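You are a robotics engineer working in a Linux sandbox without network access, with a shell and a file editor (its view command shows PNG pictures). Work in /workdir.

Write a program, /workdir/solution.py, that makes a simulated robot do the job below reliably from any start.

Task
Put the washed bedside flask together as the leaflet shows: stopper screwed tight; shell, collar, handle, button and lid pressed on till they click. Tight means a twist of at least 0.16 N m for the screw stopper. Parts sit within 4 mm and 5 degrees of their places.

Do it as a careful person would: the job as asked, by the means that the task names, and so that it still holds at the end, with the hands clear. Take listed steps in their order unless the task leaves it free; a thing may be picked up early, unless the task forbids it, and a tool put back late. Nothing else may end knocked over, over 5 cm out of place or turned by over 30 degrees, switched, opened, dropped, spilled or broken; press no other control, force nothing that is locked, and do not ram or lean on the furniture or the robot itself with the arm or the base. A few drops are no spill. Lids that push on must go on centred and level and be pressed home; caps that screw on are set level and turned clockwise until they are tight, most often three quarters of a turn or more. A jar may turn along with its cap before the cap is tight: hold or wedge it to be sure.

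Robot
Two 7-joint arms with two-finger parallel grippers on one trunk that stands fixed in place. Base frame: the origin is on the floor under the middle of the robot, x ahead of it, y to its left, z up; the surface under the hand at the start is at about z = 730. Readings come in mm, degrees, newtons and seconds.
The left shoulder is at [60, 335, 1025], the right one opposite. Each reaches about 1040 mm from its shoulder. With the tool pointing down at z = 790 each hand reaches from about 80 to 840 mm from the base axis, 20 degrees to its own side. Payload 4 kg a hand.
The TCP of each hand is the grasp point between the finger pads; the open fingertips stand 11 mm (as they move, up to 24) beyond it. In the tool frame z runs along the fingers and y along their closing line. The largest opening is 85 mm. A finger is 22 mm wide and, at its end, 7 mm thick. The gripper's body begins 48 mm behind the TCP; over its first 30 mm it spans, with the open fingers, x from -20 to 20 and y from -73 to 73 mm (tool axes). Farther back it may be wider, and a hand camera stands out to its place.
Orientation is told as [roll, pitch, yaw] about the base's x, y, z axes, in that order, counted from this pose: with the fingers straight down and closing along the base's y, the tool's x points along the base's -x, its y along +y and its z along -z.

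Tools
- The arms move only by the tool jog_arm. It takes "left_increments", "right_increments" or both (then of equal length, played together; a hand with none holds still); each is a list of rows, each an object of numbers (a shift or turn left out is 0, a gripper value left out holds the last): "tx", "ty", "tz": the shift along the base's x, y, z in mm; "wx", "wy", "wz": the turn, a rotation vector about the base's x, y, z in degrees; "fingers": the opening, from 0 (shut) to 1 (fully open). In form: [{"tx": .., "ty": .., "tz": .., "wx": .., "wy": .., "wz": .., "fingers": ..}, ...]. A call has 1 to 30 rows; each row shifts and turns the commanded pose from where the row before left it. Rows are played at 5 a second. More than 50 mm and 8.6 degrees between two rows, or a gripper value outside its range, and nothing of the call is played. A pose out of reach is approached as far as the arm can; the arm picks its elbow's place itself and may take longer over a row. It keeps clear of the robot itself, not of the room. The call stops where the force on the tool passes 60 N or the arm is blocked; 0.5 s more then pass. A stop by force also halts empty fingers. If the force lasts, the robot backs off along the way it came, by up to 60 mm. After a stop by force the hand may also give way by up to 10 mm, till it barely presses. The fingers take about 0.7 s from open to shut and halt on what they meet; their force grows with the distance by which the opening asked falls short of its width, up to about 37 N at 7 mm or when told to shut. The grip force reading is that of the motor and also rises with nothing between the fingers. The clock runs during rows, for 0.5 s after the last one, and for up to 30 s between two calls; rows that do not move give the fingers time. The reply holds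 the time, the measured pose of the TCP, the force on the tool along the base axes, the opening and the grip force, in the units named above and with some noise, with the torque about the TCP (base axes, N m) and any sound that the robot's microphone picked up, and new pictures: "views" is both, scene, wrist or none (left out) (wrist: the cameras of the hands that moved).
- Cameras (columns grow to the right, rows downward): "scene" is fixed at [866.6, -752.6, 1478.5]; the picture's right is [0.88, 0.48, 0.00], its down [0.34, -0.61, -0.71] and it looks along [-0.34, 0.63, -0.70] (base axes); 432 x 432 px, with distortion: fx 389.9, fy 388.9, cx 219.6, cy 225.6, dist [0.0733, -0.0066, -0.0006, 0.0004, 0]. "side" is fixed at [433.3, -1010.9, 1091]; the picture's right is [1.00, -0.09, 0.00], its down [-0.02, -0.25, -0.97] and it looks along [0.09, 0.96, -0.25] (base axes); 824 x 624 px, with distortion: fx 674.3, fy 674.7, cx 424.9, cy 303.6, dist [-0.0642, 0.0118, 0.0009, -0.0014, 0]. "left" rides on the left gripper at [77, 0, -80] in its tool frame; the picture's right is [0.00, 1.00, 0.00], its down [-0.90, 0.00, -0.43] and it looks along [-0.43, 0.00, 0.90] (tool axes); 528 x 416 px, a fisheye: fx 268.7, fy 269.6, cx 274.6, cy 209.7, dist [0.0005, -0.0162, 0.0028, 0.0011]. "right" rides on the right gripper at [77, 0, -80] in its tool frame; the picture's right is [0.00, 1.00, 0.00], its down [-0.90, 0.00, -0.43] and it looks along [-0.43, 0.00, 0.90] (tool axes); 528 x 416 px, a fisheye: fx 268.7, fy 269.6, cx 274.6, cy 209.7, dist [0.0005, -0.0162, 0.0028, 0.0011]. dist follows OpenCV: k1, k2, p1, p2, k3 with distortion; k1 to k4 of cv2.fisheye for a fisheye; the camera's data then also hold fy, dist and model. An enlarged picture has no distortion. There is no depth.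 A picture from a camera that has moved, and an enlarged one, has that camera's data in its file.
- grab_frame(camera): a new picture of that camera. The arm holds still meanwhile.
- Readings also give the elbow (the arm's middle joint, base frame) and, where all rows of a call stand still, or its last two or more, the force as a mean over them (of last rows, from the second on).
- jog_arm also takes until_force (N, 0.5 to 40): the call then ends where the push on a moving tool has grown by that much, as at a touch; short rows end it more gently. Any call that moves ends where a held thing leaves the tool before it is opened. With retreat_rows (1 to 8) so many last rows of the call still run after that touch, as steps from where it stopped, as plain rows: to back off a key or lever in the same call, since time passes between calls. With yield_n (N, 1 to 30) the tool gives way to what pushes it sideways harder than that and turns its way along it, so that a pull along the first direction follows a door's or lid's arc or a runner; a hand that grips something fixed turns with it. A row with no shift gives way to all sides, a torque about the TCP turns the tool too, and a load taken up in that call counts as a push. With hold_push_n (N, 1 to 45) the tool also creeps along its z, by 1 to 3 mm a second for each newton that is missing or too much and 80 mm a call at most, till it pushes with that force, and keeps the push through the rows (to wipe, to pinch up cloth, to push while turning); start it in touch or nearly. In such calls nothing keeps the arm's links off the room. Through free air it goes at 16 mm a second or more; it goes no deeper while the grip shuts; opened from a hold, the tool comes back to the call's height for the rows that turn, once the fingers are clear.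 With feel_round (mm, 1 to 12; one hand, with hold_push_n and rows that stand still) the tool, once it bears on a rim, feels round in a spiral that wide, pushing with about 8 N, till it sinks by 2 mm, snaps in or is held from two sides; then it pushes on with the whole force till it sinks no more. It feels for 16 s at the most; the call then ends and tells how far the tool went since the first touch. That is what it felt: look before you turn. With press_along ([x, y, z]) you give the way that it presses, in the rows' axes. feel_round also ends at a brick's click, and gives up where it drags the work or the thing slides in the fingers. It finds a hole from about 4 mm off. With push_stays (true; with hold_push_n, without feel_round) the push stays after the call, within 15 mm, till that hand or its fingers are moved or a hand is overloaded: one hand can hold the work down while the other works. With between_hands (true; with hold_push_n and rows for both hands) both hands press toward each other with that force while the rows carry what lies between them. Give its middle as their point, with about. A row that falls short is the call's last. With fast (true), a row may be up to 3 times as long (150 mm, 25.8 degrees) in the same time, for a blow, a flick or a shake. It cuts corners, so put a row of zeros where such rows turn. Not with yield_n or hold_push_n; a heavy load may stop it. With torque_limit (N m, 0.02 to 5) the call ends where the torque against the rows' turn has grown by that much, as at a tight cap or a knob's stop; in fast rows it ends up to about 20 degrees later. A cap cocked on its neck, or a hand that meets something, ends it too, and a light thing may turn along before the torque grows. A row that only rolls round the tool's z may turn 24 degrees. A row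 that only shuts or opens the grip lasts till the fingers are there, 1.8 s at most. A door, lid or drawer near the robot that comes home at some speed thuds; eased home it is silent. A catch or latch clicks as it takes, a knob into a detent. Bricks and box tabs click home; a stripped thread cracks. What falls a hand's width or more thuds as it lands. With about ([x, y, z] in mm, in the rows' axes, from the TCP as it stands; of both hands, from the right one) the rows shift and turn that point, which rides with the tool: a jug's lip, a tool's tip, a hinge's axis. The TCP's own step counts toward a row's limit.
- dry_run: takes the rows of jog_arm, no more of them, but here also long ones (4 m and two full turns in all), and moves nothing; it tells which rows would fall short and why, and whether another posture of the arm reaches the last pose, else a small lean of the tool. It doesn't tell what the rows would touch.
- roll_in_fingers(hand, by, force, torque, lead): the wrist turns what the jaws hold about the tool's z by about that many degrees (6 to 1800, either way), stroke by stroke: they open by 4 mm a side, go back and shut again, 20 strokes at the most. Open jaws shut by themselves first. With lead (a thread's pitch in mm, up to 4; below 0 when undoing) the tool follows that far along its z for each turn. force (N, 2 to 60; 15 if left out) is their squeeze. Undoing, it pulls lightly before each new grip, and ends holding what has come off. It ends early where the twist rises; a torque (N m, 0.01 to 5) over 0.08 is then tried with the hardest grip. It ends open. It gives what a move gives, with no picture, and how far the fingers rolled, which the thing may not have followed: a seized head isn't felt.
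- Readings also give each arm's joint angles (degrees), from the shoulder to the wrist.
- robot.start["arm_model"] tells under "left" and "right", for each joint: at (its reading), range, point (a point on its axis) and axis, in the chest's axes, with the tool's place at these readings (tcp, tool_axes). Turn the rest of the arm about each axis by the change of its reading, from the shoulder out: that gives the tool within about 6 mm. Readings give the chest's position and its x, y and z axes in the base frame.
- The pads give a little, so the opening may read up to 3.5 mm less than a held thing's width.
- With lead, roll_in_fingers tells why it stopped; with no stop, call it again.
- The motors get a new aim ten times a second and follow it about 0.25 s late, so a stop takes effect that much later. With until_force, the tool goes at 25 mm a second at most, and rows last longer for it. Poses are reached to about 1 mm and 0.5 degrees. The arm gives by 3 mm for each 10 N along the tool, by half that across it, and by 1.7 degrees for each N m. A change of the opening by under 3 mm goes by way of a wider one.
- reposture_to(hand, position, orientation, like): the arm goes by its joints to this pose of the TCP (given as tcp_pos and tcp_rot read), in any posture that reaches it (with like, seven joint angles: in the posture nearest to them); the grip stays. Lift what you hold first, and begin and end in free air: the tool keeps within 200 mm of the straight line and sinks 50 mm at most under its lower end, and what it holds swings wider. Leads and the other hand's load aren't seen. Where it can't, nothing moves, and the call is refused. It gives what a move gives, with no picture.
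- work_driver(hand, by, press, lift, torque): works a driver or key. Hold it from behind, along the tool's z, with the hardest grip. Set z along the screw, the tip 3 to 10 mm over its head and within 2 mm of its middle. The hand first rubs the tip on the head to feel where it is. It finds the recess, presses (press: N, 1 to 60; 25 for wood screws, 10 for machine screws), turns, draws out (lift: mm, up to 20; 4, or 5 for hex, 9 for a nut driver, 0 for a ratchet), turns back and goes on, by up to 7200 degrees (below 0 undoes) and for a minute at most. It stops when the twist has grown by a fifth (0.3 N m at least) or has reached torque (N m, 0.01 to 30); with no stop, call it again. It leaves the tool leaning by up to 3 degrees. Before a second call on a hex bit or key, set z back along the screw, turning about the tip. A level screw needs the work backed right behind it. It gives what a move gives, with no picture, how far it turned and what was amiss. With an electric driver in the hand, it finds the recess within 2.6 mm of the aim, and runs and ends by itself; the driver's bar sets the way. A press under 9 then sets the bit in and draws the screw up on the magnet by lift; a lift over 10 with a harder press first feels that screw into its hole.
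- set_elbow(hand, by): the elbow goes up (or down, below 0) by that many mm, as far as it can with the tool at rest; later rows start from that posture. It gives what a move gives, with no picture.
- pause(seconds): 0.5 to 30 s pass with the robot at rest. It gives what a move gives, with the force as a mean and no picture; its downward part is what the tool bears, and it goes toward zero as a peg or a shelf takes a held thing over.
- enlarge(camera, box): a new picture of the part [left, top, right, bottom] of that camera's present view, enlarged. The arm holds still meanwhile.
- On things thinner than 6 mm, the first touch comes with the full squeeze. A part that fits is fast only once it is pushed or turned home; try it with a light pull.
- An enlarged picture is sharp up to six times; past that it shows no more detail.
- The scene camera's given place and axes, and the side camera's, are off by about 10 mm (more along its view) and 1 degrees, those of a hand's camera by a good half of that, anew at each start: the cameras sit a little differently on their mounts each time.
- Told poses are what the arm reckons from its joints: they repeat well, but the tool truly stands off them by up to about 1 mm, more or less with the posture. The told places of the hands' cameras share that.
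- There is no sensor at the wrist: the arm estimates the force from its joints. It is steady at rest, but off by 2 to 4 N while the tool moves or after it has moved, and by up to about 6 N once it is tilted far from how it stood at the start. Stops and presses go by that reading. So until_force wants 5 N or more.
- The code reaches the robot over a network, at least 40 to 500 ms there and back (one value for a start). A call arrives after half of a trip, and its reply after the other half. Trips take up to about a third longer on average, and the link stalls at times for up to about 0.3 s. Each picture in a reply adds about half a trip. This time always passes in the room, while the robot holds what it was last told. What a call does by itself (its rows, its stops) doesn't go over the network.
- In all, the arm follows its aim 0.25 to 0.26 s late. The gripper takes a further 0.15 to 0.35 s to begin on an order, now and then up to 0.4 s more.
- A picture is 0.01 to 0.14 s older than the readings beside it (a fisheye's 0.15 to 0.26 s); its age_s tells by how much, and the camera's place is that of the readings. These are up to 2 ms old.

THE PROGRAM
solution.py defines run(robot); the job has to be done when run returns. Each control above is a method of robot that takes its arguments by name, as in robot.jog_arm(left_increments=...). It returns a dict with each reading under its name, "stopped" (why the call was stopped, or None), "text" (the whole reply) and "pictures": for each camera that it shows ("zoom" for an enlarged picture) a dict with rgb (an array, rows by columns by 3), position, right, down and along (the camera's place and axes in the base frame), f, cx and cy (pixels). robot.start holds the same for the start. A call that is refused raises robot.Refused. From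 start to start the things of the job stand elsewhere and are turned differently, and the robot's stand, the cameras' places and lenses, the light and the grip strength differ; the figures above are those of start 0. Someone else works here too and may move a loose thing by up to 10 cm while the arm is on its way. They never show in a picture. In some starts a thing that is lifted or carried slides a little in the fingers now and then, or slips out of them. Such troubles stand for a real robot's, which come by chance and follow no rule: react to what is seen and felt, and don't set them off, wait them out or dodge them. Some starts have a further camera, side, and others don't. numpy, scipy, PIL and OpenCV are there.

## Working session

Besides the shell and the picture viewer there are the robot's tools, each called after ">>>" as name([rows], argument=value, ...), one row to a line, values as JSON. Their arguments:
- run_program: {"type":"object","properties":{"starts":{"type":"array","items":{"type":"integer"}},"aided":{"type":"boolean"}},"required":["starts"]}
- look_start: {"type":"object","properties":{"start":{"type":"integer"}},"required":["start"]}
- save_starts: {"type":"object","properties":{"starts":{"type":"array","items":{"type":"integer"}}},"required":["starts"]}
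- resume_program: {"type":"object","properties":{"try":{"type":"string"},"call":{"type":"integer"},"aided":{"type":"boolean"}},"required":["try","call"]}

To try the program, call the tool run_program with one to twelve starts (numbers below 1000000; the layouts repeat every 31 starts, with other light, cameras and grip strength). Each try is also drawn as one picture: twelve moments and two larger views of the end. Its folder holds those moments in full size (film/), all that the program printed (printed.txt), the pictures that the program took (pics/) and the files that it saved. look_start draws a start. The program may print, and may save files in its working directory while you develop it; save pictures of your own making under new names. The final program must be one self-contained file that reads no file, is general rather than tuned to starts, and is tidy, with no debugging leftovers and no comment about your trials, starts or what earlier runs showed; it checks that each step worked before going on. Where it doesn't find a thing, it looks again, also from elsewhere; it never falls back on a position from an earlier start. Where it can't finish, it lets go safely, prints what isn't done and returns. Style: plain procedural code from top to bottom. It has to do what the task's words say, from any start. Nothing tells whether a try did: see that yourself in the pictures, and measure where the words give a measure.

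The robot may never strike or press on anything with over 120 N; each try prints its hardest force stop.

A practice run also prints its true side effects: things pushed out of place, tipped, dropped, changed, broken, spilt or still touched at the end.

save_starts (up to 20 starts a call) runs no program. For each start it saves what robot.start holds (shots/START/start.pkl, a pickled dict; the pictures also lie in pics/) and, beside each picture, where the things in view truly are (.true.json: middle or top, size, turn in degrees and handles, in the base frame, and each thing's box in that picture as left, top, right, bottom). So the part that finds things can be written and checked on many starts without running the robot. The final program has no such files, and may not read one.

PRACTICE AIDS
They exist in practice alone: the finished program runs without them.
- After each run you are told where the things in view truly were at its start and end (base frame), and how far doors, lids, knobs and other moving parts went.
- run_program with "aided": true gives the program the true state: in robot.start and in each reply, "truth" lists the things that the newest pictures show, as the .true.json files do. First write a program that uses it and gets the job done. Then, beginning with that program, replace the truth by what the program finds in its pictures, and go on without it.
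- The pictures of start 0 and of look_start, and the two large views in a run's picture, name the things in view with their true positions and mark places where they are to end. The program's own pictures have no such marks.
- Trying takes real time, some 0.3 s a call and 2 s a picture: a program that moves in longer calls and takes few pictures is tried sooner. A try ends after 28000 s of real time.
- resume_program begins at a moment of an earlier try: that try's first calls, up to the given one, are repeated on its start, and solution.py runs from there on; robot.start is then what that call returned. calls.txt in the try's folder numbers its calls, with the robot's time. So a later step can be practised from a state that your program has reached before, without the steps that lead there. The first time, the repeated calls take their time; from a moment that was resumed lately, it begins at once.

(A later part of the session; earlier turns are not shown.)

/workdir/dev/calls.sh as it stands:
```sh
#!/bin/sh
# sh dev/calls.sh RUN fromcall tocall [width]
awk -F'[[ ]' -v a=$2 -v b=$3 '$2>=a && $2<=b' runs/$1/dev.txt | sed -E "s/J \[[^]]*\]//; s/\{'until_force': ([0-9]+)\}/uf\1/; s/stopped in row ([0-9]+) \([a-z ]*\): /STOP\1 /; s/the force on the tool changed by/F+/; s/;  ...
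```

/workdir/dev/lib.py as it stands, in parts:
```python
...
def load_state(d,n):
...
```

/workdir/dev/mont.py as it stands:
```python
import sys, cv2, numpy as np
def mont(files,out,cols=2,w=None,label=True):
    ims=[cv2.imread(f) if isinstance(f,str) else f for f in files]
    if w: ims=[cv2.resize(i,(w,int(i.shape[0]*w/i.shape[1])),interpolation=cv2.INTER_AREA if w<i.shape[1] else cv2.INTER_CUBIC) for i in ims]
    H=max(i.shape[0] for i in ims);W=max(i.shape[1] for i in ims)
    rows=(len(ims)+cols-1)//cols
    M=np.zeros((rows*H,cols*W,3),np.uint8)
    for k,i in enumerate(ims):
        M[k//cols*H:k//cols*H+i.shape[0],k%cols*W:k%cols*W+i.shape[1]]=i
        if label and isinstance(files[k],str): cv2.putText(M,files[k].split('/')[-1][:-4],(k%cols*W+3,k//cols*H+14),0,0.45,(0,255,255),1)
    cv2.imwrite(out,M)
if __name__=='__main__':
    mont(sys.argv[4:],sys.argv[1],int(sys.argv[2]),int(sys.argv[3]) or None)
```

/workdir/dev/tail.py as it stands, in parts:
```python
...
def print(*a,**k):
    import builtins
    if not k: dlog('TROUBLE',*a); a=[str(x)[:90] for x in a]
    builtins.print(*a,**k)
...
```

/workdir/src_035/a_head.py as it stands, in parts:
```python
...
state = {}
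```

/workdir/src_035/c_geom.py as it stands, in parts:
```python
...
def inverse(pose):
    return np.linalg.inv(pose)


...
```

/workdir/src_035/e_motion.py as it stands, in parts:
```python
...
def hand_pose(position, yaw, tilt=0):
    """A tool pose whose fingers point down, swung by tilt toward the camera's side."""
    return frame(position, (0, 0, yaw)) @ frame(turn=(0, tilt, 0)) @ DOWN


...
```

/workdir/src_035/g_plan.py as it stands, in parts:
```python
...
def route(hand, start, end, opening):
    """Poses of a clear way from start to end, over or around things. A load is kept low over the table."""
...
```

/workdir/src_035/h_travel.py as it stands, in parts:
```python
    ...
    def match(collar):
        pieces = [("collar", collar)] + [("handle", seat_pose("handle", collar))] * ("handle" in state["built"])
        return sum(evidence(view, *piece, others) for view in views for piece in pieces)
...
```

```bash
cd /workdir && cat src/g_plan.py
```

```text
# ---------------------------------------------------------------- planning

def arm_posture(hand, pose):
    """Joint angles, elbow and wrist of the arm when it holds this pose with its elbow up."""
    wrist = apply(pose, [0, 0, -TOOL_LENGTH])
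    span = wrist - SHOULDERS[hand]
    length = np.linalg.norm(span)
    at_shoulder, at_wrist = (np.degrees(np.arccos(np.clip((a * a + length ** 2 - b * b) / (2 * a * length), -1, 1)))
                             for a, b in ((UPPER_ARM, FOREARM), (FOREARM, UPPER_ARM)))
    pitch, bend = np.degrees(np.arccos(span[2] / length)) - at_shoulder, at_shoulder + at_wrist
    upper_arm = frame(SHOULDERS[hand], (0, 0, heading(span))) @ frame(turn=(0, pitch, 0))
    local = (upper_arm @ frame(turn=(0, bend, 0)))[:3, :3].T @ pose[:3, :3]
    side = SIDES[hand]
    joints = [-side * heading(span), pitch, 0, bend, side * heading(local[:, 2]),
              np.degrees(np.arccos(np.clip(local[2, 2], -1, 1))), -side * heading(local[2])]
    return np.array(joints), apply(upper_arm, [0, 0, UPPER_ARM]), wrist


def within_limits(hand, pose):
    (_, _, _, bend, roll, flex, _), _, wrist = arm_posture(hand, pose)
    return 10 < bend < 144 and abs(roll) < 160 and flex < 116 and wrist[0] > 130


def strain(hand, pose, spare=0.0):
    """How awkward the pose is for the arm; infinite when less than spare is left to one of its limits."""
    (_, pitch, _, bend, roll, flex, spin), _, wrist = arm_posture(hand, pose)
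    across = max(-SIDES[hand] * wrist[1], -SIDES[hand] * pose[1, 3])
    if min(bend - 17, 141 - bend, 135 - abs(roll), flex - 12, 113 - flex, 163 - abs(spin), 295 - across, wrist[0] - 160) < spare:
        return np.inf
    excess = [40 - bend, bend - 120, 10 - pitch, abs(roll) - 110, 30 - flex, (abs(spin) - 110) / 2, across - 220,
              (240 - wrist[0]) / 2]
    excess += [150 - np.linalg.norm(wrist - place) for place in state["shunned"][hand]]
    return np.clip(excess, 0, None).sum() / 30


@functools.cache
def hand_points(opening):
    """Points on the fingers, the palm and the cameras, in the tool's frame."""
    blocks = [(-30, -38, -170, 30, 38, -70), (-38, -25, -170, 38, 25, -85), (-55, -20, -122, -30, 20, -85),
              (38, -22, -115, 100, 22, -76), (38, -45, -168, 77, 45, -138)]
    grids = [list(itertools.product(*np.linspace(block[:3], block[3:], 4).T)) for block in blocks]
    return np.vstack([*[link[::3] if index > 3 else link for index, link in enumerate(finger_links(opening))], *grids])


def arm_points(hand, pose, opening):
    """Points of the hand and of the arm's middle line, with the thickness around each."""
    _, elbow, wrist = arm_posture(hand, pose)
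    outside = apply(pose, hand_points(round(opening)))
    middle = np.vstack([np.linspace(apply(pose, [0, 0, -190]), wrist, 5), np.linspace(wrist, elbow, 9)])
    return np.vstack([np.insert(outside, 3, 0, axis=1), np.insert(middle, 3, 52, axis=1)])


def clearance(points, skip):
    """Distances of the points from the room and from the parts not skipped, where that is under 120."""
    cells = np.clip(np.round((points - CORNER) / STEP), 0, np.subtract(state["room"].shape, 1)).astype(int)
    gaps = state["room"][tuple(cells.T)].astype(float)
    low, high = points[:, :2].min(0) - 180, points[:, :2].max(0) + 180
    for name, pose in state["places"].items():
        if name not in skip and (lying(pose) or np.all((pose[:2, 3] > low) & (pose[:2, 3] < high))):
            gaps = np.minimum(gaps, gap_to(name, pose, points, upright(pose)))
    return gaps


def over_table(pose, width):
    """Tells whether the whole hand stays above the table, on a part of this width and a little more open."""
    points = np.vstack([hand_points(round(width)), hand_points(min(85, round(width + 14)))])
    return np.all(points @ pose[2, :3] + pose[2, 3] > TABLE + np.where(points[:, 2] < -25, 7, 1.2))


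def pose_cost(hand, pose, opening, skip, rise=0.0):
    """The cost of holding this pose and of rising from it."""
    if not over_table(pose, opening - 16):
        return np.inf
    cost = max(strain(hand, pose, 5), strain(hand, lifted(pose, rise), 3))
    if cost == np.inf:
        return cost
    points = arm_points(hand, pose, opening)
    gap = np.min(clearance(points[:, :3], skip) - points[:, 3])
    above_tips = apply(inverse(pose), points[:, :3])[:, 2] < -25
    gap = min(gap, np.min((points[:, 2] - points[:, 3])[above_tips]) - TABLE)
    return cost + max(0, 25 - gap) ** 2 / 100 if gap > 4 else np.inf


def loose_parts():
    return [name for name in PARTS if name not in state["built"] + [held for held, _ in state["held"].values()]]


def carry_height():
    """The height at which a load passes over all loose parts."""
    return 22 + max([40] + [HEIGHTS[name] for name in loose_parts()])


def headroom(points):
    """How far the points are above the loose parts near them, which someone may have moved."""
    tops = np.full(len(points), TABLE + 25)
    for name in loose_parts():
        place = state["places"].get(name)
        near = place is None or np.hypot(*(points - middle_of(name, place)).T[:2]) < 100 + RADII[name]
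        tops = np.maximum(tops, near * (TABLE + HEIGHTS[name]))
    return np.min(points[:, 2] - tops)


def load_points(hand, opening):
    """Points on what the hand holds, or else its fingertips' middle, in the tool's frame."""
    name, in_hand = state["held"].get(hand, (None, None))
    return apply(in_hand, hull_points(name)) if name else np.array([[0, 0, finger_reach(opening)]])


def room_for(hand, pose, opening):
    """The least distance of the arm and its load from anything."""
    points = np.vstack([arm_points(hand, pose, opening), np.insert(apply(pose, load_points(hand, opening)), 3, 0, axis=1)])
    return np.min(clearance(points[:, :3], state["held"].get(hand, [])[:1]) - points[:, 3])


def cheapest_path(first, last, step_cost, estimate):
    """The cheapest path through a grid that never goes back along its first axis; None if there is none."""
    steps = [step for step in itertools.product((0, 1), (-1, 0, 1), (-1, 0, 1)) if any(step)]
    queue, done = [(0, 0, [first])], set()
    while queue:
        _, cost, path = heapq.heappop(queue)
        if path[-1] == last:
            return path
        if path[-1] not in done:
            done.add(path[-1])
            for node in {tuple(map(sum, zip(path[-1], step))) for step in steps} - done:
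                total = cost + step_cost(path[-1], node)
                if total < np.inf:
                    heapq.heappush(queue, (total + estimate(node), total, [*path, node]))
    return None


def route(hand, start, end, opening):
    """Poses of a clear way from start to end, over or around things. A load is kept low over the table."""
    outside = np.vstack([hand_points(round(opening))[::5], load_points(hand, opening)])
    burden = 0.5 * (hand in state["held"])
    line = [start, *way(hand, start, lifted(end, (start - end)[2, 3]), 25 if burden else 34)[:-1], end]
    heights = [apply(pose, outside)[:, 2].min() - TABLE - 12 for pose in line]
    first, last = ((index, 0, math.ceil(heights[index] / 25)) for index in (0, len(line) - 1))
    sideways, least = unit(np.cross([0, 0, 1], (end - start)[:3, 3])), min(3, 2 * room_for(hand, start, opening) - 1)

    @functools.cache
    def pose_at(along, aside, level):
        return frame(25 * aside * sideways) @ lifted(line[along], 25 * level - heights[along])

    @functools.cache
    def in_reach(along, aside, level):
        return along < len(line) and abs(aside) < 8 and 0 <= level < 22 and within_limits(hand, pose_at(along, aside, level))

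    @functools.cache
    def risk(node):
        pose = pose_at(*node)
        room = room_for(hand, pose, opening)
        crowding = (max(0, 25 - room) / 4) ** 2 + max(0, 12 - headroom(apply(pose, outside))) / 2
        return crowding + min(strain(hand, pose), 6) if room > least else np.inf

    def step_cost(a, b):
        if not (b == last or in_reach(*b)) or math.dist(pose_at(*a)[:3, 3], pose_at(*b)[:3, 3]) > 48:
            return np.inf
        return math.dist(a, b) * (1 + burden * b[2] + (max(risk(a), risk(b)) if a[:2] != b[:2] else 0))

    path = cheapest_path(first, last, step_cost, lambda node: math.dist(node, last) * (1.2 + 3 * burden))
    return path and [*(pose_at(*node) for node in path), end]


def grip_pose(name, turn, tilt):
    """The tool's pose in the frame of a standing part that it grips, and the part's width there."""
    width, depth, _ = GRIPS[name]
    offset = 0
    if name == "handle":
        width, offset = (46, 2) if turn % 180 else (width, 12)
    aside = np.clip(tilt / 4, -6, 6)
    height = HEIGHTS[name] - depth + (11 - abs(aside)) * abs(np.sin(np.radians(tilt)))
    return hand_pose((offset, 0, height), turn, tilt) @ frame((aside, 0, -finger_reach(width))), width


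def grip_turns(name):
    return range(0, 360, 90 if name == "handle" else 15)


def standing_grips(name, for_flask):
    turns = [turn for turn in grip_turns(name) if name != "collar" or abs(turn % 180 - 90) >= 45]
    return [(tilt / 30 if tilt >= 0 else -tilt / 8, *grip_pose(name, turn, tilt))
            for turn in ([0] if name == "handle" and for_flask else turns)
            for tilt in (range(-10, 51, 10) if for_flask else range(-30, 71, 10))]


def grip_at(point, turn, tilt, width, beyond, aside=0):
    """The tool's pose with its fingertips that far beyond a point, and that far aside."""
    return hand_pose(point, turn, tilt) @ frame((aside, 0, beyond - finger_reach(width)))


def meets_spout(place, tool, width):
    """Tells whether a wider piece of the collar would meet the fingers as they come down and shut."""
    x, y, z = np.vstack([apply(inverse(lifted(tool, rise)) @ place, hull_points("collar")) for rise in (0, 15, 30)]).T
    return np.any((abs(x) < 14) & (abs(y) > width / 2 + 1.2) & (z < finger_reach(width) + 2))


def fallen_grips(name):
    """Grips from above on a part that has fallen, for each turn of the fingers in the part's frame."""
    place, grips = state["places"][name], {}
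    for rank, (width, x, z, axis) in enumerate(GIRTHS[name]):
        outside = hand_points(min(85, round(width + 16)))
        for turn, tilt, (beyond, aside) in itertools.product(SPAN_TURNS[axis], range(-175, 180, 10), PAD_SPOTS):
            grip = frame((x, 0, z), turn) @ grip_at((0, 0, 0), 0, tilt, width, beyond, aside)
            pose = place @ grip
            if (lean_of(pose) < 72 and abs(pose[2, 1]) < 0.6 and over_table(pose, width)
                    and gap_to(name, inverse(grip), outside[outside[:, 2] < -34]).min() > 3
                    and clearance(apply(pose, outside), [name]).min() > 4
                    and not (name == "collar" and meets_spout(place, pose, width))):
                cost = (lean_of(pose) / 50) ** 2 + 3 / beyond + abs(aside) / 15 + rank / 8 + 4 * abs(pose[2, 1])
                grips.setdefault(turn, []).append((cost, grip, width))
    return grips


def suited_grips(grips, rest):
    """For each tilt of the tool, the best grip with which the part can be put down in this rest."""
    best = {}
    for cost, grip, width in sorted(grips, key=lambda each: each[0]):
        key = tuple(grip[:3, 2].round(2))
        if key not in best and over_table(lifted(rest @ grip, TABLE), width):
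            best[key] = (cost + (lean_of(rest @ grip) / 50) ** 2, grip, width)
    return list(best.values())


def on_flask(pose):
    return pose[2, 3] > TABLE + 5 and upright(pose)


def plan_move(name, grips, goals, place=None):
    """The cheapest cost, hand, grip, width and goal for taking the part from its place to one of the goals.

    A grip is its cost, the tool's pose in the part's frame and the width. A goal is its cost, the
    part's pose and the height from which it comes down."""
    place, known, picks = state["places"][name] if place is None else place, {}, []
    rise = entry_height(name) + 10 if on_flask(place) else carry_height()
    for hand, (cost, grip, width) in itertools.product(SIDES, grips):
        cost += pose_cost(hand, lifted(place @ grip, 20 * on_flask(place)), min(85, width + 16), [name], rise)
        if cost < np.inf:
            spin = lean_and_spin(hand, place @ grip)[1]
            cost += abs(spin - lean_and_spin(hand, tool_pose(hand))[1]) / 500 + 0.2 * (hand != state["working"])
            picks.append((cost, hand, grip, width, spin))
    best = (np.inf, None, None, None, None)
    for cost, hand, grip, width, spin in sorted(picks, key=lambda pick: pick[0]):
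        for extra, goal, rise in goals:
            if cost + extra < best[0]:
                pose = lifted(goal @ grip, 20 * on_flask(goal))
                key = (hand, *np.round(pose, 1).ravel())
                if key not in known:
                    known[key] = pose_cost(hand, pose, min(85, width + 14), [name], rise), lean_and_spin(hand, pose)[1]
                total = cost + extra + known[key][0] + abs(known[key][1] - spin) / 500
                if total < best[0]:
                    best = (total, hand, grip, width, goal)
    return best


def seat_pose(name, target, yaw=0):
    """Where the part goes on the flask, given the pose of the part that it is lined up with."""
    height = TABLE + SEATS[name][0] + THREAD_DEPTH * (name == "stopper")
    if name == "handle":
        return frame((*target[:2, 3], height), (0, 0, heading(target[:, 0]))) @ frame((HANDLE_OFFSET, 0, 0))
    return frame((*target[:2, 3], height), (0, 0, yaw))


def entry_height(name):
    """How far above its seat the part is clear of what it goes into."""
    top = max(state["places"][each][2, 3] + HEIGHTS[each] for each in state["built"])
    return 23 if name == "handle" else top + 6 - seat_pose(name, np.eye(4))[2, 3]


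def top_pose(hand, name, place, spin=0):
    """The pose of the hand that fastens the part from above."""
    yaw = bearing(hand, place[:3, 3]) + 180 + spin
    if name == "stopper":
        return frame(place[:3, 3]) @ grip_pose(name, yaw, 0)[0]
    return backed(hand_pose(apply(place, [0, 0, HEIGHTS[name]]), yaw), finger_reach(PRESS_OPENING))


def plan_side_grip(hand, name, place):
    """The cheapest cost and grip for holding the flask by its shell, or by its collar from the spout's side."""
    flask, outside = state["built"] + ["collar"], hand_points(85)
    collar = state["places"]["collar"]
    pieces = [("collar", collar)] + [("handle", seat_pose("handle", collar))] * (name == "collar" or "handle" in flask)
    (width, height, *tilts), plans = SIDE_GRIPS[name], [(np.inf, None)]
    for turn, tilt in itertools.product(range(0, 360, 10), tilts):
        grip = grip_at((0, 0, height), turn, tilt, width, 7)
        pose, swing = place @ grip, heading(grip[:, 2]) * (name == "collar")
        crossing = SIDES[hand] * pose[1, 2]
        if crossing > 0.2 or abs(swing) > 55 or strain(hand, pose, 5) == np.inf:
            continue
        if all(gap_to(*piece, apply(pose, outside[outside[:, 2] < -30])).min() > 6 for piece in pieces):
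            cost = max(pose_cost(hand, backed(pose, back), 85, flask) for back in (0, SIDE_RUN))
            plans.append((cost + 0.5 * (1 + crossing) + (swing / 70) ** 2, grip))
    return min(plans, key=lambda plan: plan[0])


def plan_fastening(name, held):
    """The cheapest cost, hand over the named part, hand that holds the flask, and grip on the held part."""
    seat, plans = seat_pose(name, state["places"]["shell"]), []
    for hand, holder in itertools.permutations(SIDES):
        cost, grip = plan_side_grip(holder, held, state["places"][held])
        plans.append((cost + strain(hand, lifted(top_pose(hand, name, seat), 30), 3), hand, holder, grip))
    return min(plans, key=lambda plan: plan[0])


def later_cost(collar):
    """With the collar in this pose: the cost of fastening, of fitting the handle, and of its being in the way."""
    stand, state["places"]["collar"] = state["places"]["collar"], collar
    cost = plan_fastening("collar", "shell")[0] + plan_fastening("lid", "collar")[0]
    if cost < np.inf:
        seat, grips = seat_pose("handle", collar), standing_grips("handle", True)
        costs = [extra + pose_cost(hand, lifted(seat @ grip, 20), 30, ["handle"], 70) + REGRIP_COST
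                 for hand in SIDES for extra, grip, _ in grips]
        if "handle" in state["places"]:
            costs.append(plan_move("handle", grips, [(0, seat, 70)])[0])
        gaps = [np.linalg.norm((seat - place)[:2, 3]) for name, place in state["places"].items() if name in PARTS[-4:]]
        cost += min(costs) + (110 - min([110, *gaps])) / 15
    state["places"]["collar"] = stand
    return cost


def flask_goals(name):
    target = state["places"][SEATS[name][1]]
    if name == "handle":
        return [(0, seat_pose(name, target), 70)]
    seats = [seat_pose(name, target, yaw) for yaw in range(0, 360, 15)]
    return [(later_cost(seat) if name == "collar" else 0, seat, entry_height(name) + 10) for seat in seats]


def spot_costs(name, spots):
    """How ill each spot suits the part: too far from or near to a shoulder, or crowded."""
    spans = np.array([np.linalg.norm((spots - shoulder)[:, :2], axis=1) for shoulder in SHOULDERS.values()])
    low, high = (clearance(spots + [0, 0, z], [name]) for z in (5, 100))
    low = low - RADII[name]
    cost = ((spans - 600).clip(0) + (380 - spans).clip(0)).sum(0) / 120 + (spans.min(0) - 610).clip(0) / 30
    if name == "foot":
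        ahead, aside = spots[:, 0], np.abs(spots[:, 1])
        cost += (400 - ahead).clip(0) / 60 + (aside - 160).clip(0) / 50 + (aside - 272).clip(0)
    return cost + (40 - low).clip(0) / 30 + (110 - high).clip(0) / 80, low


def free_spots(name, count):
    """The best free spots of the table for the part, with their costs."""
    low, high = state["table"].min((0, 1)), state["table"].max((0, 1))
    spots = np.array([(x, y, TABLE) for x in np.arange(low[0], high[0], 8) for y in np.arange(low[1], high[1], 8)
                      if cv2.pointPolygonTest(state["table"], (float(x), float(y)), True) > 8])
    costs, gaps = spot_costs(name, spots)
    costs[gaps < 14] = np.inf
    best = []
    for _ in range(count):
        best.append((costs.min(), spots[costs.argmin()]))
        costs[np.linalg.norm(spots - best[-1][1], axis=1) < 60] = np.inf
    return best


def table_goals(name, spots, rest=np.eye(4)):
    """Goals in which the part rests in this way on one of the spots."""
    goals = [(cost, frame(spot, (0, 0, yaw)) @ rest, carry_height()) for cost, spot in spots for yaw in range(0, 360, 15)]
    return [goal for goal in goals if clearance(apply(goal[1], hull_points(name)), [name]).min() > 8]


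def plan_raising(name):
    """Plans to stand a fallen part up. A flat one may be let go aslant, and one on its head may be laid down.

    Where the hands have no room for any of that, the part is moved as it lies."""
    place, spots, grips = state["places"][name], free_spots(name, 4), fallen_grips(name)
    balance = np.degrees(np.arctan2(2 * SOLIDS[name][0][1], HEIGHTS[name]))
    ways = [(0, 0, 0)] + [(1 + tilt / 30 + drop / 20, tilt, drop) for tilt in (20, 40, 60) if tilt < balance - 9 for drop in (0, 30)]
    ways += [(6, RESTS[name][1][0], 0)] * (not lying(place))
    best, raising = (np.inf, None, None, None, None), []
    for (extra, tilt, drop), side, turn in itertools.product(ways, (1, -1), grips):
        rest = lifted(resting(name, side * tilt, -turn[2]), drop)
        suited = [] if turn[0] or extra > best[0] else suited_grips(grips[turn], rest)
        if suited:
            raising.append(suited[0])
            goals = [(cost + extra, goal, rise) for cost, goal, rise in table_goals(name, spots, rest)]
            best = min(best, plan_move(name, suited, goals), key=lambda plan: plan[0])
    if best[0] < np.inf:
        return best
    rest = frame((*-middle_of(name, place)[:2], -TABLE)) @ place
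    goals = [(cost + min([9] + [pose_cost(hand, goal @ grip, width + 16, [name]) for hand in SIDES for _, grip, width in raising[:12]]),
              goal, rise) for cost, goal, rise in table_goals(name, spots, rest)]
    return plan_move(name, [grip for each in grips.values() for grip in suited_grips(each, rest)], goals)


def plan_step(name):
    """Plans to take the part to the flask or, where that is awkward, to a handier spot first."""
    if not upright(state["places"][name]):
        return plan_raising(name)
    if name == "foot":
        return plan_move(name, standing_grips(name, False), table_goals(name, free_spots(name, 6)))
    plan_direct = functools.partial(plan_move, name, standing_grips(name, True), flask_goals(name))
    direct = plan_direct()
    if direct[0] < (2 * REGRIP_COST + 3 * (name == "collar") if name not in state["shifted"] else np.inf):
        return direct
    goals, onward = [], {}
    for cost, goal, rise in table_goals(name, free_spots(name, 6)):
        key = tuple(goal.ravel() if name == "handle" else goal[:2, 3])
        if key not in onward:
            onward[key] = min(plan_direct(goal)[0], 20)
        goals.append((cost + onward[key] / 2, goal, rise))
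    detour = plan_move(name, standing_grips(name, False), goals)
    return detour if detour[0] + REGRIP_COST < direct[0] else direct
```

```bash
cd /workdir && grep -n "^61\b\|^ *61[ :]" runs/035_start93/calls.txt | cut -c1-1500; sed -n 58,64p runs/035_start93/calls.txt | cut -c1-400; ls runs/035_start93 runs/035_start93/pics | head -60; sh dev/calls.sh 035_start93 62 72 200
```

```text
61:61 158.8 s jog_arm
58 152.0 s jog_arm
59 153.9 s jog_arm
60 154.2 s enlarge
61 158.8 s jog_arm
62 161.1 s jog_arm
63 161.4 s enlarge
64 165.4 s jog_arm
runs/035_start93:
calls.txt
dev.txt
film
film.png
pics
printed.txt
room.pkl
solution.py
state123.pkl
state147.pkl
state25.pkl
state38.pkl
state54.pkl
state61.pkl
views.pkl

runs/035_start93/pics:
000_left.json
000_left.png
000_right.json
000_right.png
000_scene.json
000_scene.png
000_side.json
000_side.png
006_left.json
006_left.png
009_left.json
009_left.png
011_left.json
011_left.png
014_left.json
014_left.png
016_left.json
016_left.png
022_right.json
022_right.png
025_right.json
025_right.png
027_right.json
027_right.png
030_right.json
030_right.png
032_right.json
032_right.png
036_zoom.json
036_zoom.png
041_zoom.json
041_zoom.png
044_zoom.json
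044_zoom.png
053_zoom.json
053_zoom.png
058_zoom.json
058_zoom.png
061_zoom.json
061_zoom.png
062_zoom.json
062_zoom.png
[62 161s] jog r 7 [455.7,-18.7,994.6] [-5.0,0.9,138.8] F [-0.4,0.0,1.2] Tz 0.09 op 85.2 0.2 heard: thud
[64 165s] jog r 14 [455.2,-18.7,994.2] [-0.1,5.1,-141.1] F [-0.1,-1.2,2.3] Tz 0.07 op 85.2 0.1 
[66 170s] jog r 14 [455.6,-18.1,994.1] [4.9,0.9,-61.3] F [0.6,0.8,1.4] Tz 0.05 op 85.2 0.1 
[67 170s] INSPECT shell 0.10 [469.6 -14.7 762.3] axis [-0.9 0.4 0.1] [0.09,0.09,0.08,0.1,0.1] 
[68 175s] jog r 8 [443.8,-28.3,1093.9] [4.9,0.9,-61.4] F [0.3,0.0,1.1] Tz 0.06 op 85.2 0.1 
[70 179s] jog r 14 [443.3,-28.1,1093.7] [0.1,4.8,-141.2] F [0.5,0.7,1.0] Tz -0.02 op 85.2 0.0 
[72 184s] jog r 15 [443.4,-27.3,1093.7] [-5.1,0.9,138.6] F [-0.8,-0.6,0.6] Tz 0.0 op 85.2 0.0 
```

```bash
cd /workdir && grep -n "TROUBLE\|PLAN" runs/035_start113/dev.txt | cut -c1-150; cat dev/lib.py | head -60
```

```text
47:[26 54s] PLAN foot 4.8 left tilt 20.0 goal [631.6 117.  730. ] 150.0
49:[26 54s] PLAN cushion 1.7 left tilt 20.0 goal [497.  271.7 742. ] -75.0
68:[44 125s] PLAN shell 0.0 left tilt 0.0 goal [496.9 272.1 742. ] 15.0
87:[62 157s] PLAN liner 0.0 left tilt 0.0 goal [497.  271.7 766. ] 0.0
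106:[80 199s] PLAN spacer 1.3 left tilt 10.0 goal [497.5 272.2 886.7] 15.0
123:[96 232s] PLAN seal 0.3 left tilt 0.0 goal [495.3 267.9 917.5] 30.0
140:[112 263s] PLAN collar 6.0 left tilt 0.0 goal [497.4 271.6 882. ] 135.0
182:[151 349s] PLAN handle 2.5 left tilt 40.0 goal [450.5 316.1 805.5] 136.0
202:[170 397s] PLAN strainer 0.8 left tilt 20.0 goal [496.4 271.9 888.3] 0.0
207:[174 405s] TROUBLE strainer: the arm does not reach its aim
209:[174 405s] PLAN strainer 1.2 left tilt 30.0 goal [496.4 271.9 888.3] 30.0
214:[178 410s] TROUBLE strainer: the arm does not reach its aim
216:[178 410s] PLAN strainer 2.1 left tilt 50.0 goal [496.4 271.9 888.3] 30.0
237:[198 459s] PLAN stopper 1.3 left tilt 30.0 goal [496.7 272.2 944.5] 15.0
309:[267 604s] PLAN button 1.4 left tilt 40.0 goal [497.2 272.2 962.3] 0.0
328:[285 641s] PLAN lid 3.0 right tilt 30.0 goal [497.3 272.5 946. ] 60.0
338:[295 668s] TROUBLE lid: it has slid in the fingers
346:[301 685s] PLAN lid 2.7 right tilt 30.0 goal [497.3 272.5 946. ] 60.0
394:[347 774s] TROUBLE The flask is put together.
import pickle,sys,glob,time,os
os.chdir('/workdir'); sys.path.insert(0,'dev')
from mont import mont
for f in sorted(glob.glob('src/*.py')): exec(compile(open(f).read(),f,'exec'))
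np.set_printoptions(precision=2,suppress=True,linewidth=170)
TRUTH=pickle.load(open('dev/truth.pkl','rb'))
def true_poses(s):
    P={}
    for n,t in TRUTH[s%31].items():
        k=n.split()[-1]
        if k in PROFILES or k in BOXES: P[k]=frame([*t['centre'][:2],730],[0,0,t['yaw']])@frame([-3.5 if k=='collar' else 0,0,0])
    return P
def load_survey(path):
    state['mount']={h:np.eye(4) for h in SIDES}
    L=pickle.load(open(path,'rb'))
    return [make_view(e['hand'],e['pic'],e['tool'],e['opening']) for e in L]
def draw(v,P,gam=.8,up=1):
    im=(255*(v['lens']['rgb'][...,::-1]/255.)**gam).astype('u1').copy(); im[v['free']<.5]//=2
    im=cv2.resize(im,None,fx=up,fy=up)
    for n,T in P.items():
        for p in seen_edges(v,n,T)[1]: cv2.circle(im,(int(((p[0]+.5)*up-.5)*16),int(((p[1]+.5)*up-.5)*16)),8,(0,255,0),-1,cv2.LINE_AA,4)
    return im
CAL29={'right':frame([5.11,-2.05,-10],[-.54,.51,-.19]),'left':frame([1.55,7.02,3.18],[.23,-.19,-.08])}
def old_view(e,margin=1.5):
    state['readings']=e['r']; h=e['cam']
    return make_view(h,e['pic'],tool_pose(h),e['r'][h+'_opening'])
def precal(path):
    V=load_survey(path)
    for h in SIDES: centre_on_fingers([v for v in V if v['hand']==h and v['opening']>84])
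    return [make_view(v['hand'],v['lens'],v['tool'],v['opening']) for v in V]
def load_run(d):
    V=pickle.load(open(d+'/views.pkl','rb')); F=[f for f in sorted(glob.glob(d+'/pics/*.png'),key=lambda f:int(os.path.basename(f).split('_')[0])) if not os.path.basename(f).startswith('000')]
    assert len(F)==len(V),(len(F),len(V))
    for v,f in zip(V,F): v['file']=f
    return V
def open_view(e):
    state.update(mount=dict(e['mount']),held=e['held'],places=dict(e['places']))
    return make_view(e['hand'],{**e['lens'],'rgb':cv2.imread(e['file'])[...,::-1]},e['tool'],e['opening'])
def others_of(e):
    P=dict(e['places'])
    for n,g in e['held'].values(): P[n]=e['tool']@g
    return [(n,p) for n,p in P.items() if n!=e['name'] and np.linalg.norm((p-e['pose'])[:2,3])<160]
def survey_views(d):
    V=[open_view(e) for e in load_run(d)[:10]]
    return list(pickle.load(open(d+'/room.pkl','rb'))['first view'].values())+V
def sheet(path,ims,cols,w=400):
    ims=[cv2.resize(i,(w,int(w*ims[0].shape[0]/ims[0].shape[1])),interpolation=cv2.INTER_AREA) for i in ims]; ims+=[0*ims[0]]*(-len(ims)%cols)
    cv2.imwrite(path,np.vstack([np.hstack(ims[i:i+cols]) for i in range(0,len(ims),cols)]))
def load_state(d,n):
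    state.update(pickle.load(open(f'runs/{d}/state{n}.pkl','rb'))); state.update(pickle.load(open(f'runs/{d}/room.pkl','rb')))
    R={}
    for l in open(f'runs/{d}/dev.txt'):
        m=re.match(r'\[(\d+) \d+s\] +\w\w\w (l|r) \d+ (\{.*?\})? \[(.*?)\] \[(.*?)\].* op (\S+)',l)
        if m and int(m[1])<=n:
            h={'l':'left','r':'right'}[m[2]]; R[h+'_tcp_pos']=eval(m[4]); R[h+'_tcp_rot']=eval(m[5]); R[h+'_opening']=float(m[6])
    state['readings']=R; state['aim']={}
    if 'heights' in state: map_room()
def room_picture(s=None):
    H=(state['room']<=0).sum(2)*STEP; im=cv2.applyColorMap((H.clip(0,300)*.85).astype('u1'),cv2.COLORMAP_JET); im[H==0]=255; im[H>390]=160
    im=cv2.resize(im,None,fx=2,fy=2,interpolation=cv2.INTER_NEAREST); px=lambda p:tuple(int(v) for v in ((np.array(p[:2])-CORNER[:2])/2)[::-1])
```

```bash
cd /workdir && sh dev/calls.sh 035_start113 169 182 220; grep "^\[17[2-8] " runs/035_start113/dev.txt | grep -o "J \[.*\]"; python - <<'E'
import cv2,glob,numpy as np,os
F=sorted(glob.glob('runs/035_start93/pics/*.png'),key=lambda f:int(os.path.basename(f).split('_')[0]))
i=[k for k,f in enumerate(F) if '062_zoom' in f][0]
print([os.path.basename(f) for f in F[i:i+12]])
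ims=[cv2.resize(cv2.imread(f),(400,330)) for f in F[i+2:i+8]]
cv2.imwrite('v/a.png',np.vstack([np.hstack(ims[:3]),np.hstack(ims[3:])]))
E
```

```text
[169 395s] jog l 3 [435.1,332.2,927.2] [-0.1,40.4,135.8] F [1.3,-2.1,-0.1] Tz 0.01 op 30.0 0.0 
[170 397s] jog l 6 [435.7,331.8,971.7] [-0.1,40.4,135.8] F [0.2,-0.1,-0.7] Tz -0.16 op 30.0 0.0 
[170 397s] ===== strainer
[170 397s] PLAN strainer 0.8 left tilt 20.0 goal [496.4 271.9 888.3] 0.0
[171 402s] jog l 18 [678.8,-21.4,872.4] [-0.3,21.7,121.3] F [-0.3,-0.3,-0.6] Tz 0.05 op 54.0 0.1 
[172 403s] set l 0 {'by': 154.48026564702968} [678.8,-21.4,872.4] [-0.4,21.7,121.3] F [0.2,-0.9,-0.8] Tz -0.09 op 54.0 0.1 
[173 404s] jog l 5 [678.6,-21.3,872.4] [-0.3,22.1,121.3] F [0.8,-0.7,0.0] Tz 0.01 op 54.0 0.0 
[174 405s] jog l 5 [679.5,-21.0,871.8] [-0.2,22.1,121.3] F [1.1,-0.8,-0.1] Tz -0.05 op 54.0 0.1 
[174 405s] TROUBLE strainer: the arm does not reach its aim
[174 405s] ===== strainer
[174 405s] PLAN strainer 1.2 left tilt 30.0 goal [496.4 271.9 888.3] 30.0
[175 407s] jog l 20 [680.7,-19.5,899.6] [-0.3,22.2,121.9] F [1.6,-0.5,-0.9] Tz -0.25 op 54.0 0.0 
[176 408s] set l 0 {'by': 157.46826077958713} [680.6,-19.5,900.1] [-0.4,22.3,121.8] F [-0.5,0.0,-0.3] Tz 0.01 op 54.0 0.0 
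[177 409s] jog l 14 [680.5,-19.5,900.1] [-0.3,22.3,122.3] F [0.7,-1.2,0.1] Tz -0.01 op 54.0 0.1 
[178 410s] jog l 14 [680.5,-19.6,899.3] [-0.3,22.3,122.8] F [0.9,0.1,-0.5] Tz -0.06 op 54.0 0.1 
[178 410s] TROUBLE strainer: the arm does not reach its aim
[178 410s] ===== strainer
[178 410s] PLAN strainer 2.1 left tilt 50.0 goal [496.4 271.9 888.3] 30.0
[179 412s] jog l 15 [681.5,-18.2,904.6] [-0.3,22.3,122.9] F [-0.2,-0.2,-0.6] Tz -0.06 op 54.0 0.0 
[180 413s] set l 0 {'by': 138.0981793303049} [681.3,-18.2,904.5] [-0.3,22.3,122.8] F [0.8,-1.1,0.0] Tz -0.1 op 54.0 0.1 
[181 415s] jog l 10 [704.4,-46.3,846.5] [0.2,49.8,90.5] F [0.4,-0.7,-0.6] Tz -0.07 op 54.0 0.1 
[182 415s] SIGHT strainer ok 0.90 [704.6 -58. 730. ] moved [-0.8 2.4 0. ] 
J [176 -76  93  65  77  72  -2]
J [175 -76  93  66  77  71  -2]
J [175 -77  90  65  79  73  -3]
J [176 -75  90  64  78  75  -2]
J [175 -72  95  64  73  72  -1]
J [175 -73  92  64  75  73  -2]
J [175 -73  93  64  75  73  -3]
['062_zoom.png', '070_zoom.png', '073_zoom.png', '077_zoom.png', '081_zoom.png', '083_zoom.png', '086_zoom.png', '088_right.png', '091_right.png', '093_right.png', '096_zoom.png', '098_zoom.png']
```

View /workdir/v/a.png

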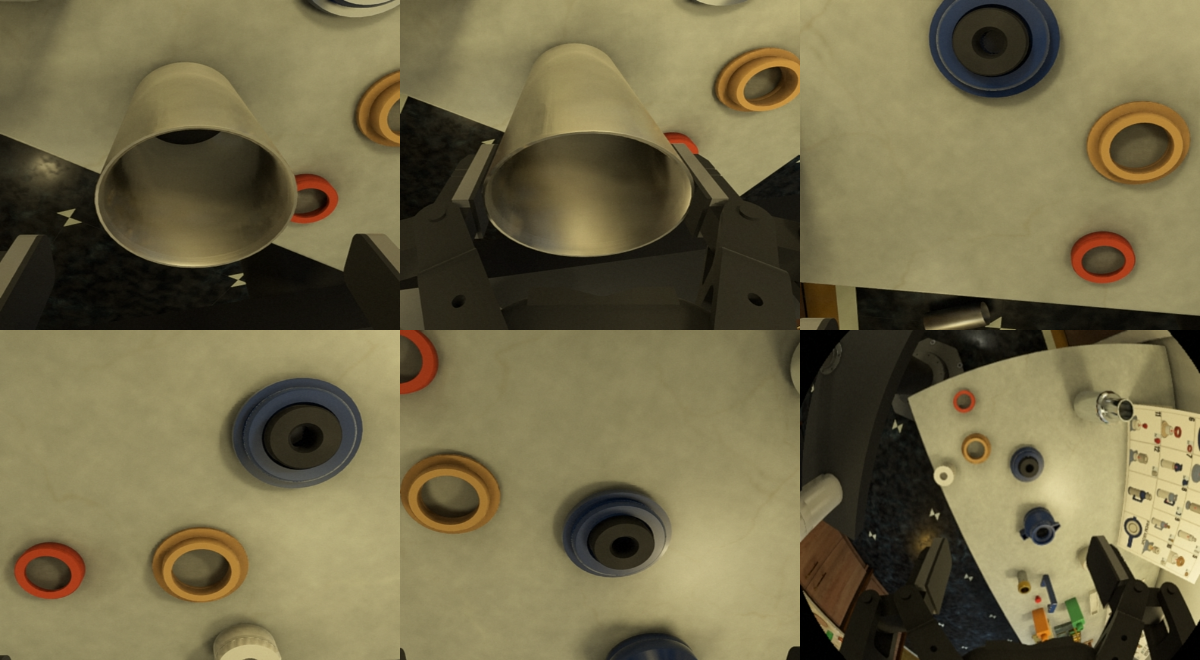

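```bash
cd /workdir && export OPENBLAS_NUM_THREADS=1 && cat > dev/q60.py <<'E'
exec(open('/workdir/dev/lib.py').read())
load_state('035_start93',54)
tool=hand_pose((450.6,81.2,865.8),165)
state['readings'].update(right_tcp_pos=[450.6,81.2,865.8],right_tcp_rot=[0,0,165],right_opening=71.3)
state['held']['right']=('shell',inverse(tool)@state['places']['shell'])
for p in route('right',tool,hand_pose((468.2,-7.6,927.5),150),71.3): print(p[:3,3], round(cv2.pointPolygonTest(state['table'],tuple(map(float,p[:2,3])),True)))
print(state['table'].reshape(-1,2))
E
python dev/q60.py; grep " l " runs/035_start113/dev.txt | awk -F'[][]' '{print $2,"|",$4,"|",$6,"|",$(NF-1)}' | awk '$1>150 && $1<215' | cut -c1-110
```

```text
[450.6  81.2 877.8] 1
[450.6  81.2 902.8] 1
[450.6  81.2 927.8] 1
[450.6  81.2 952.8] 1
[450.6  81.2 977.8] 1
[ 450.6   81.2 1002.8] 1
[ 450.6   81.2 1027.8] 1
[ 450.6   81.2 1052.8] 1
[ 430.48   54.14 1027.8 ] 12
[ 430.48   54.14 1002.8 ] 12
[434.88  31.94 977.8 ] 33
[463.8  14.6 952.8] 64
[468.2  -7.6 927.8] 85
[468.2  -7.6 927.5] 85
[[ 842.26 -189.47]
 [ 768.63  -94.83]
 [ 582.41  140.83]
 [ 450.43   81.7 ]
 [ 344.9    13.17]
 [ 370.95 -140.75]
 [ 797.79 -410.58]]
152 354s | 762.5, -105.3, 897.6 | 0.0, 39.9, -179.2 |  49  62  25  47   7  43 -48
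154 356s | 762.5, -104.0, 880.0 | 0.0, 39.9, -179.7 |  49  63  25  49   7  40 -48
155 358s | 762.9, -103.8, 850.0 | 0.0, 39.9, -179.7 |  50  65  25  50   7  37 -49
156 360s | 762.9, -104.0, 850.7 | -0.1, 40.4, -179.8 |  50  65  26  51   7  37 -50
158 374s | 356.2, 289.3, 1039.5 | -0.1, 40.1, -164.1 | 156  31 150 138   0  32 -24
159 375s | 356.1, 289.4, 1039.3 | -0.1, 40.1, -164.1 | 156  31 150 138   0  32 -24
160 377s | 356.2, 289.3, 1039.3 | 0.0, 40.1, -164.1 | 169  26 155 138  17  32 -43
163 383s | 413.9, 353.6, 1039.4 | 0.0, 40.6, 136.2 | 129   0 173 123 -46  64 111
164 385s | 412.8, 352.5, 949.2 | -0.2, 40.4, 135.7 | 109 -12 147 134 -53  44 125
165 387s | 435.5, 331.4, 949.2 | -0.2, 40.3, 135.7 | 113 -13 144 133 -55  39 121
166 390s | 434.7, 332.0, 929.6 | -0.1, 40.3, 135.8 | 113 -17 143 135 -58  35 125
167 392s | 435.4, 331.8, 928.3 | -0.2, 40.4, 135.7 | 114 -17 144 135 -58  35 126
168 393s | 435.2, 332.1, 927.2 | -0.1, 40.4, 135.8 | 114 -18 144 135 -58  35 127
169 395s | 435.1, 332.2, 927.2 | -0.1, 40.4, 135.8 | 114 -17 144 135 -58  35 126
170 397s | 435.7, 331.8, 971.7 | -0.1, 40.4, 135.8 | 111 -10 143 131 -52  44 116
171 402s | 678.8, -21.4, 872.4 | -0.3, 21.7, 121.3 | 176 -76  93  65  77  72  -2
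172 403s | 678.8, -21.4, 872.4 | -0.4, 21.7, 121.3 | 176 -76  93  65  77  72  -2
173 404s | 678.6, -21.3, 872.4 | -0.3, 22.1, 121.3 | 175 -76  93  66  77  71  -2
174 405s | 679.5, -21.0, 871.8 | -0.2, 22.1, 121.3 | 175 -77  90  65  79  73  -3
175 407s | 680.7, -19.5, 899.6 | -0.3, 22.2, 121.9 | 176 -75  90  64  78  75  -2
176 408s | 680.6, -19.5, 900.1 | -0.4, 22.3, 121.8 | 175 -72  95  64  73  72  -1
177 409s | 680.5, -19.5, 900.1 | -0.3, 22.3, 122.3 | 175 -73  92  64  75  73  -2
178 410s | 680.5, -19.6, 899.3 | -0.3, 22.3, 122.8 | 175 -73  93  64  75  73  -3
179 412s | 681.5, -18.2, 904.6 | -0.3, 22.3, 122.9 | 175 -72  95  64  73  72  -2
180 413s | 681.3, -18.2, 904.5 | -0.3, 22.3, 122.8 | 175 -71  96  64  71  71  -2
181 415s | 704.4, -46.3, 846.5 | 0.2, 49.8, 90.5 | 169 -94  78  55  62  64  54
183 417s | 703.7, -43.8, 829.6 | 0.2, 49.8, 90.5 | 168 -96  79  56  62  63  54
184 419s | 704.5, -43.9, 813.2 | 0.3, 49.8, 90.6 | 168 -97  79  55  63  62  56
185 421s | 704.4, -43.9, 813.4 | 0.3, 49.8, 90.6 | 168 -97  79  55  63  62  55
187 434s | 411.7, 319.5, 1054.7 | 0.0, 49.8, 150.3 |  82 -60  47 137  63  46 -32
188 440s | 411.8, 319.3, 1054.9 | 0.0, 49.8, 150.2 |  35 -22  52 137 -42  28  82
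191 443s | 489.4, 284.7, 1055.0 | 0.4, 50.0, 120.5 |  97 -26 108 114 -32  48  95
192 445s | 489.4, 284.2, 1035.0 | 0.4, 49.9, 120.6 |  99 -29 109 116 -31  44  96
193 451s | 489.6, 283.9, 990.5 | 0.4, 50.0, 120.6 | 103 -34 112 120 -30  36 100
194 454s | 490.0, 284.4, 974.7 | 0.4, 50.0, 120.6 | 104 -37 114 121 -29  33 101
195 456s | 489.9, 284.3, 972.3 | 0.4, 50.0, 120.6 | 104 -37 114 122 -29  33 101
196 457s | 490.0, 284.3, 972.5 | 0.2, 49.5, 120.5 | 104 -37 114 122 -28  33 101
197 459s | 489.9, 283.8, 1004.1 | 0.2, 49.5, 120.5 | 102 -32 112 119 -30  38  99
199 465s | 549.5, -66.4, 813.7 | -0.2, 30.1, 104.8 | 175 -62 121  94  57  31   5
200 466s | 549.5, -66.2, 813.9 | -0.2, 30.1, 104.8 | 175 -61 123  94  55  30   6
202 468s | 550.0, -65.3, 796.1 | -0.2, 30.1, 104.8 | 175 -63 123  94  58  29   4
203 470s | 550.5, -65.4, 768.1 | -0.1, 30.1, 104.9 | 175 -66 123  94  65  28   0
204 472s | 550.7, -65.4, 768.3 | -0.2, 30.1, 104.9 | 175 -66 123  94  65  28   0
206 482s | 466.6, 324.9, 1020.7 | -0.1, 30.0, 119.9 | 102 -53  74 109  38  63  26
207 485s | 466.6, 324.9, 1020.0 | -0.1, 29.9, 119.8 | 111 -15 126 109 -20  56  87
210 488s | 494.4, 276.6, 1020.2 | -0.3, 30.0, 120.2 | 122 -17 126 108 -18  51  77
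211 490s | 494.1, 277.1, 1000.4 | -0.1, 30.1, 120.1 | 122 -19 126 110 -17  48  77
212 492s | 494.9, 277.3, 986.2 | -0.2, 30.0, 120.1 | 124 -20 128 111 -16  45  78
213 494s | 494.3, 277.1, 983.0 | -0.1, 30.0, 120.1 | 124 -21 128 112 -16  44  78
214 495s | 494.1, 277.2, 983.0 | -0.1, 30.0, 120.1 | 124 -21 128 112 -16  44  78
```

```bash
cd /workdir
python - <<'E'
import re,glob,numpy as np
for f in sorted(glob.glob('runs/03[1345]*/dev.txt')):
    J=[]
    for l in open(f):
        m=re.match(r'\[(\d+) \d+s\] +\w\w\w (l|r) .* J \[(.*?)\]',l)
        if m: J.append([int(m[1]),*map(int,m[3].split())])
    J=np.array(J)
    big=abs(J[:,3])>70
    if big.any(): print(f[5:-8],'n',big.sum(),'max j3',abs(J[:,3]).max(),'min j2',J[:,2].min(),'max j1',abs(J[:,1]).max(),'calls',J[big,0].min(),J[big,0].max())
E
cat dev/mock.py; python - <<'E'
import pickle,glob
s=pickle.load(open(sorted(glob.glob('/workdir/shots/*/start.pkl'))[0],'rb'))
m=s['arm_model']['left']; print(m.keys() if isinstance(m,dict) else type(m))
for k,v in m.items(): print(k, str(v)[:900])
E
```

```text
033_start40 n 1 max j3 74 min j2 14 max j1 63 calls 2 2
033_start51 n 11 max j3 173 min j2 14 max j1 125 calls 158 170
034_start82 n 43 max j3 173 min j2 -25 max j1 125 calls 158 203
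034_start92 n 1 max j3 78 min j2 14 max j1 65 calls 135 135
035_start113 n 95 max j3 173 min j2 -97 max j1 176 calls 158 347
exec(open('/workdir/dev/lib.py').read())
def room_of(s):
    if os.path.exists(f'dev/obst{s}.npy'): return np.load(f'dev/obst{s}.npy')
    H=np.zeros(np.multiply(TILES,TILE//STEP)); G=np.dstack([*np.indices(H.shape)*STEP,0*H])+CORNER
    for n,t in TRUTH[s].items():
        k=n.split()[-1]
        if k in('leaflet','bottle','dish'):
            L=apply(inverse(frame(t['centre'],(0,0,t['yaw']))),G); m=(abs(L[...,0])<t['size'][0]/2)&(abs(L[...,1])<t['size'][1]/2)
            H[m]=((L[...,1]/193+.5)*265)[m] if k=='leaflet' else t['size'][2]
    return H
T={}
tool_pose=lambda h:T[h]
def go(h,p,op):
    t=time.time(); r=route(h,T[h],p,op)
    if r and os.environ.get('V'):
        L=load_points(h,op); W=[T[h],*r]
        print(' ',h[0],state['held'].get(h,'-')[0][:4],f'{time.time()-t:.1f}s',len(r),'step',round(max(np.linalg.norm((b-a)[:3,3]) for a,b in zip(W,r))),'room',round(min(room_for(h,w,op) for w in r)),*[round((apply(w,L)[:,2].min()-730)/10) for w in r[::2]]*(h in state['held']),end=';')
    T[h]=p; return '' if r else '!route'
rng=np.random.default_rng(int(sys.argv[1])); 
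for s in map(int,sys.argv[2:]):
    t=time.time(); P=true_poses(s)
    for n in P: P[n]=frame(P[n][:3,3],(0,0,(heading(P[n][:,0]) if sys.argv[1]=='0' else rng.uniform(0,360))*(n in BOXES)))
    state.update(places=P,held={},built=['foot'],working='right',shifted=set()); state.update(heights=room_of(s).copy(),table=cv2.convexHull(np.float32([p[:2,3] for p in P.values()])),known=[p[h][:2] for p in (SHOULDERS,PARKING) for h in SIDES]+[np.array([o[0]-60.,k*o[1]]) for o in OUTLOOKS for k in(1,-1)]); map_room()
    home={h:hand_pose(PARKING[h],bearing(h,PARKING[h])+180) for h in SIDES}; T.update(home); out=[]
    for n in PARTS:
        for k in range(3):
            c,h,grip,w,goal=plan_step(n)
            if n=='foot':
                stay=spot_costs(n,P[n][None,:3,3])[0][0]; out.append(f'stay{stay:.1f}/{c:.1f}')
                if stay<c+.7: break
            if c==np.inf: out.append(n.upper()+'-FAIL'); break
            e=''
            if h!=state['working']: o=state['working']; e+=go(o,home[o],60); state['working']=h
            e+=go(h,lifted(P[n]@grip,GRIPS[n][1]+25),min(85,w+16)); T[h]=P[n]@grip; state['held'][h]=(n,inverse(grip))
            fl=goal[2,3]>735
            state['readings']={h+'_opening':w}
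            try: e+=go(h,viewpoint(h,n,goal) if fl else lifted(goal@grip,30),w)
            except RuntimeError: e+='!view'
            state['held']={}; T[h]=goal@grip; P[n]=goal
            tl=np.degrees(np.arcsin(grip[2,0]))
            if abs(tl)>35 or c>2.5 or e or not fl: out.append(f"{n[:3]}{'' if fl else '>T'}:{h[0]}{tl:.0f},{c:.1f}{e}")
            state['shifted'].add(n)
            if fl or n=='foot': break
        if c==np.inf and n!='foot': P[n]=seat_pose(n,P[SEATS[n][1]],90)
        state['built'].append(n)
        if n in STEADIED:
            c,a,b,g=plan_fastening(n,STEADIED[n]); e=''
            if c<np.inf:
                p=P[STEADIED[n]]@g; e=go(b,home[b],30)+go(a,lifted(top_pose(a,n,P[n]),35),50)+go(b,backed(p,SIDE_RUN),85)+go(b,home[b],85); state['working']=a
            out.append(f"[{b[0]}{heading(p[:,2]):.0f},{c:.1f}{e}]" if c<np.inf else '[FAIL]')
    print(s,f'{time.time()-t:.0f}s',*out,flush=True)
dict_keys(['at', 'range', 'point', 'axis', 'slides', 'tcp', 'tool_axes'])
at [-1.88, 32.77, -36.49, 82.77, 19.9, 71.06, 143.24]
range [[-175.0, 175.0], [-126.0, 126.0], [-175.0, 175.0], [2.0, 145.0], [-175.0, 175.0], [-117.0, 117.0], [-175.0, 175.0]]
point [[60.0, 330.0, -128.4], [59.8, 335.4, 0.0], [173.4, 345.5, 176.9], [284.2, 344.0, 355.8], [439.1, 220.9, 290.0], [519.3, 160.9, 255.5], [519.0, 160.9, 88.0]]
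axis [[0.0, 0.0, -1.0], [-0.0328, 0.9995, 0.0], [0.541, 0.0178, 0.8408], [0.4734, 0.8199, -0.3219], [0.7577, -0.5654, -0.3258], [0.5981, 0.8015, 0.0], [-0.0011, 0.0008, -1.0]]
slides [False, False, False, False, False, False, False]
tcp [518.9, 161.0, -54.0]
tool_axes [[-1.0, -0.0004, 0.0011], [-0.0004, 1.0, 0.0008], [-0.0011, 0.0008, -1.0]]
```

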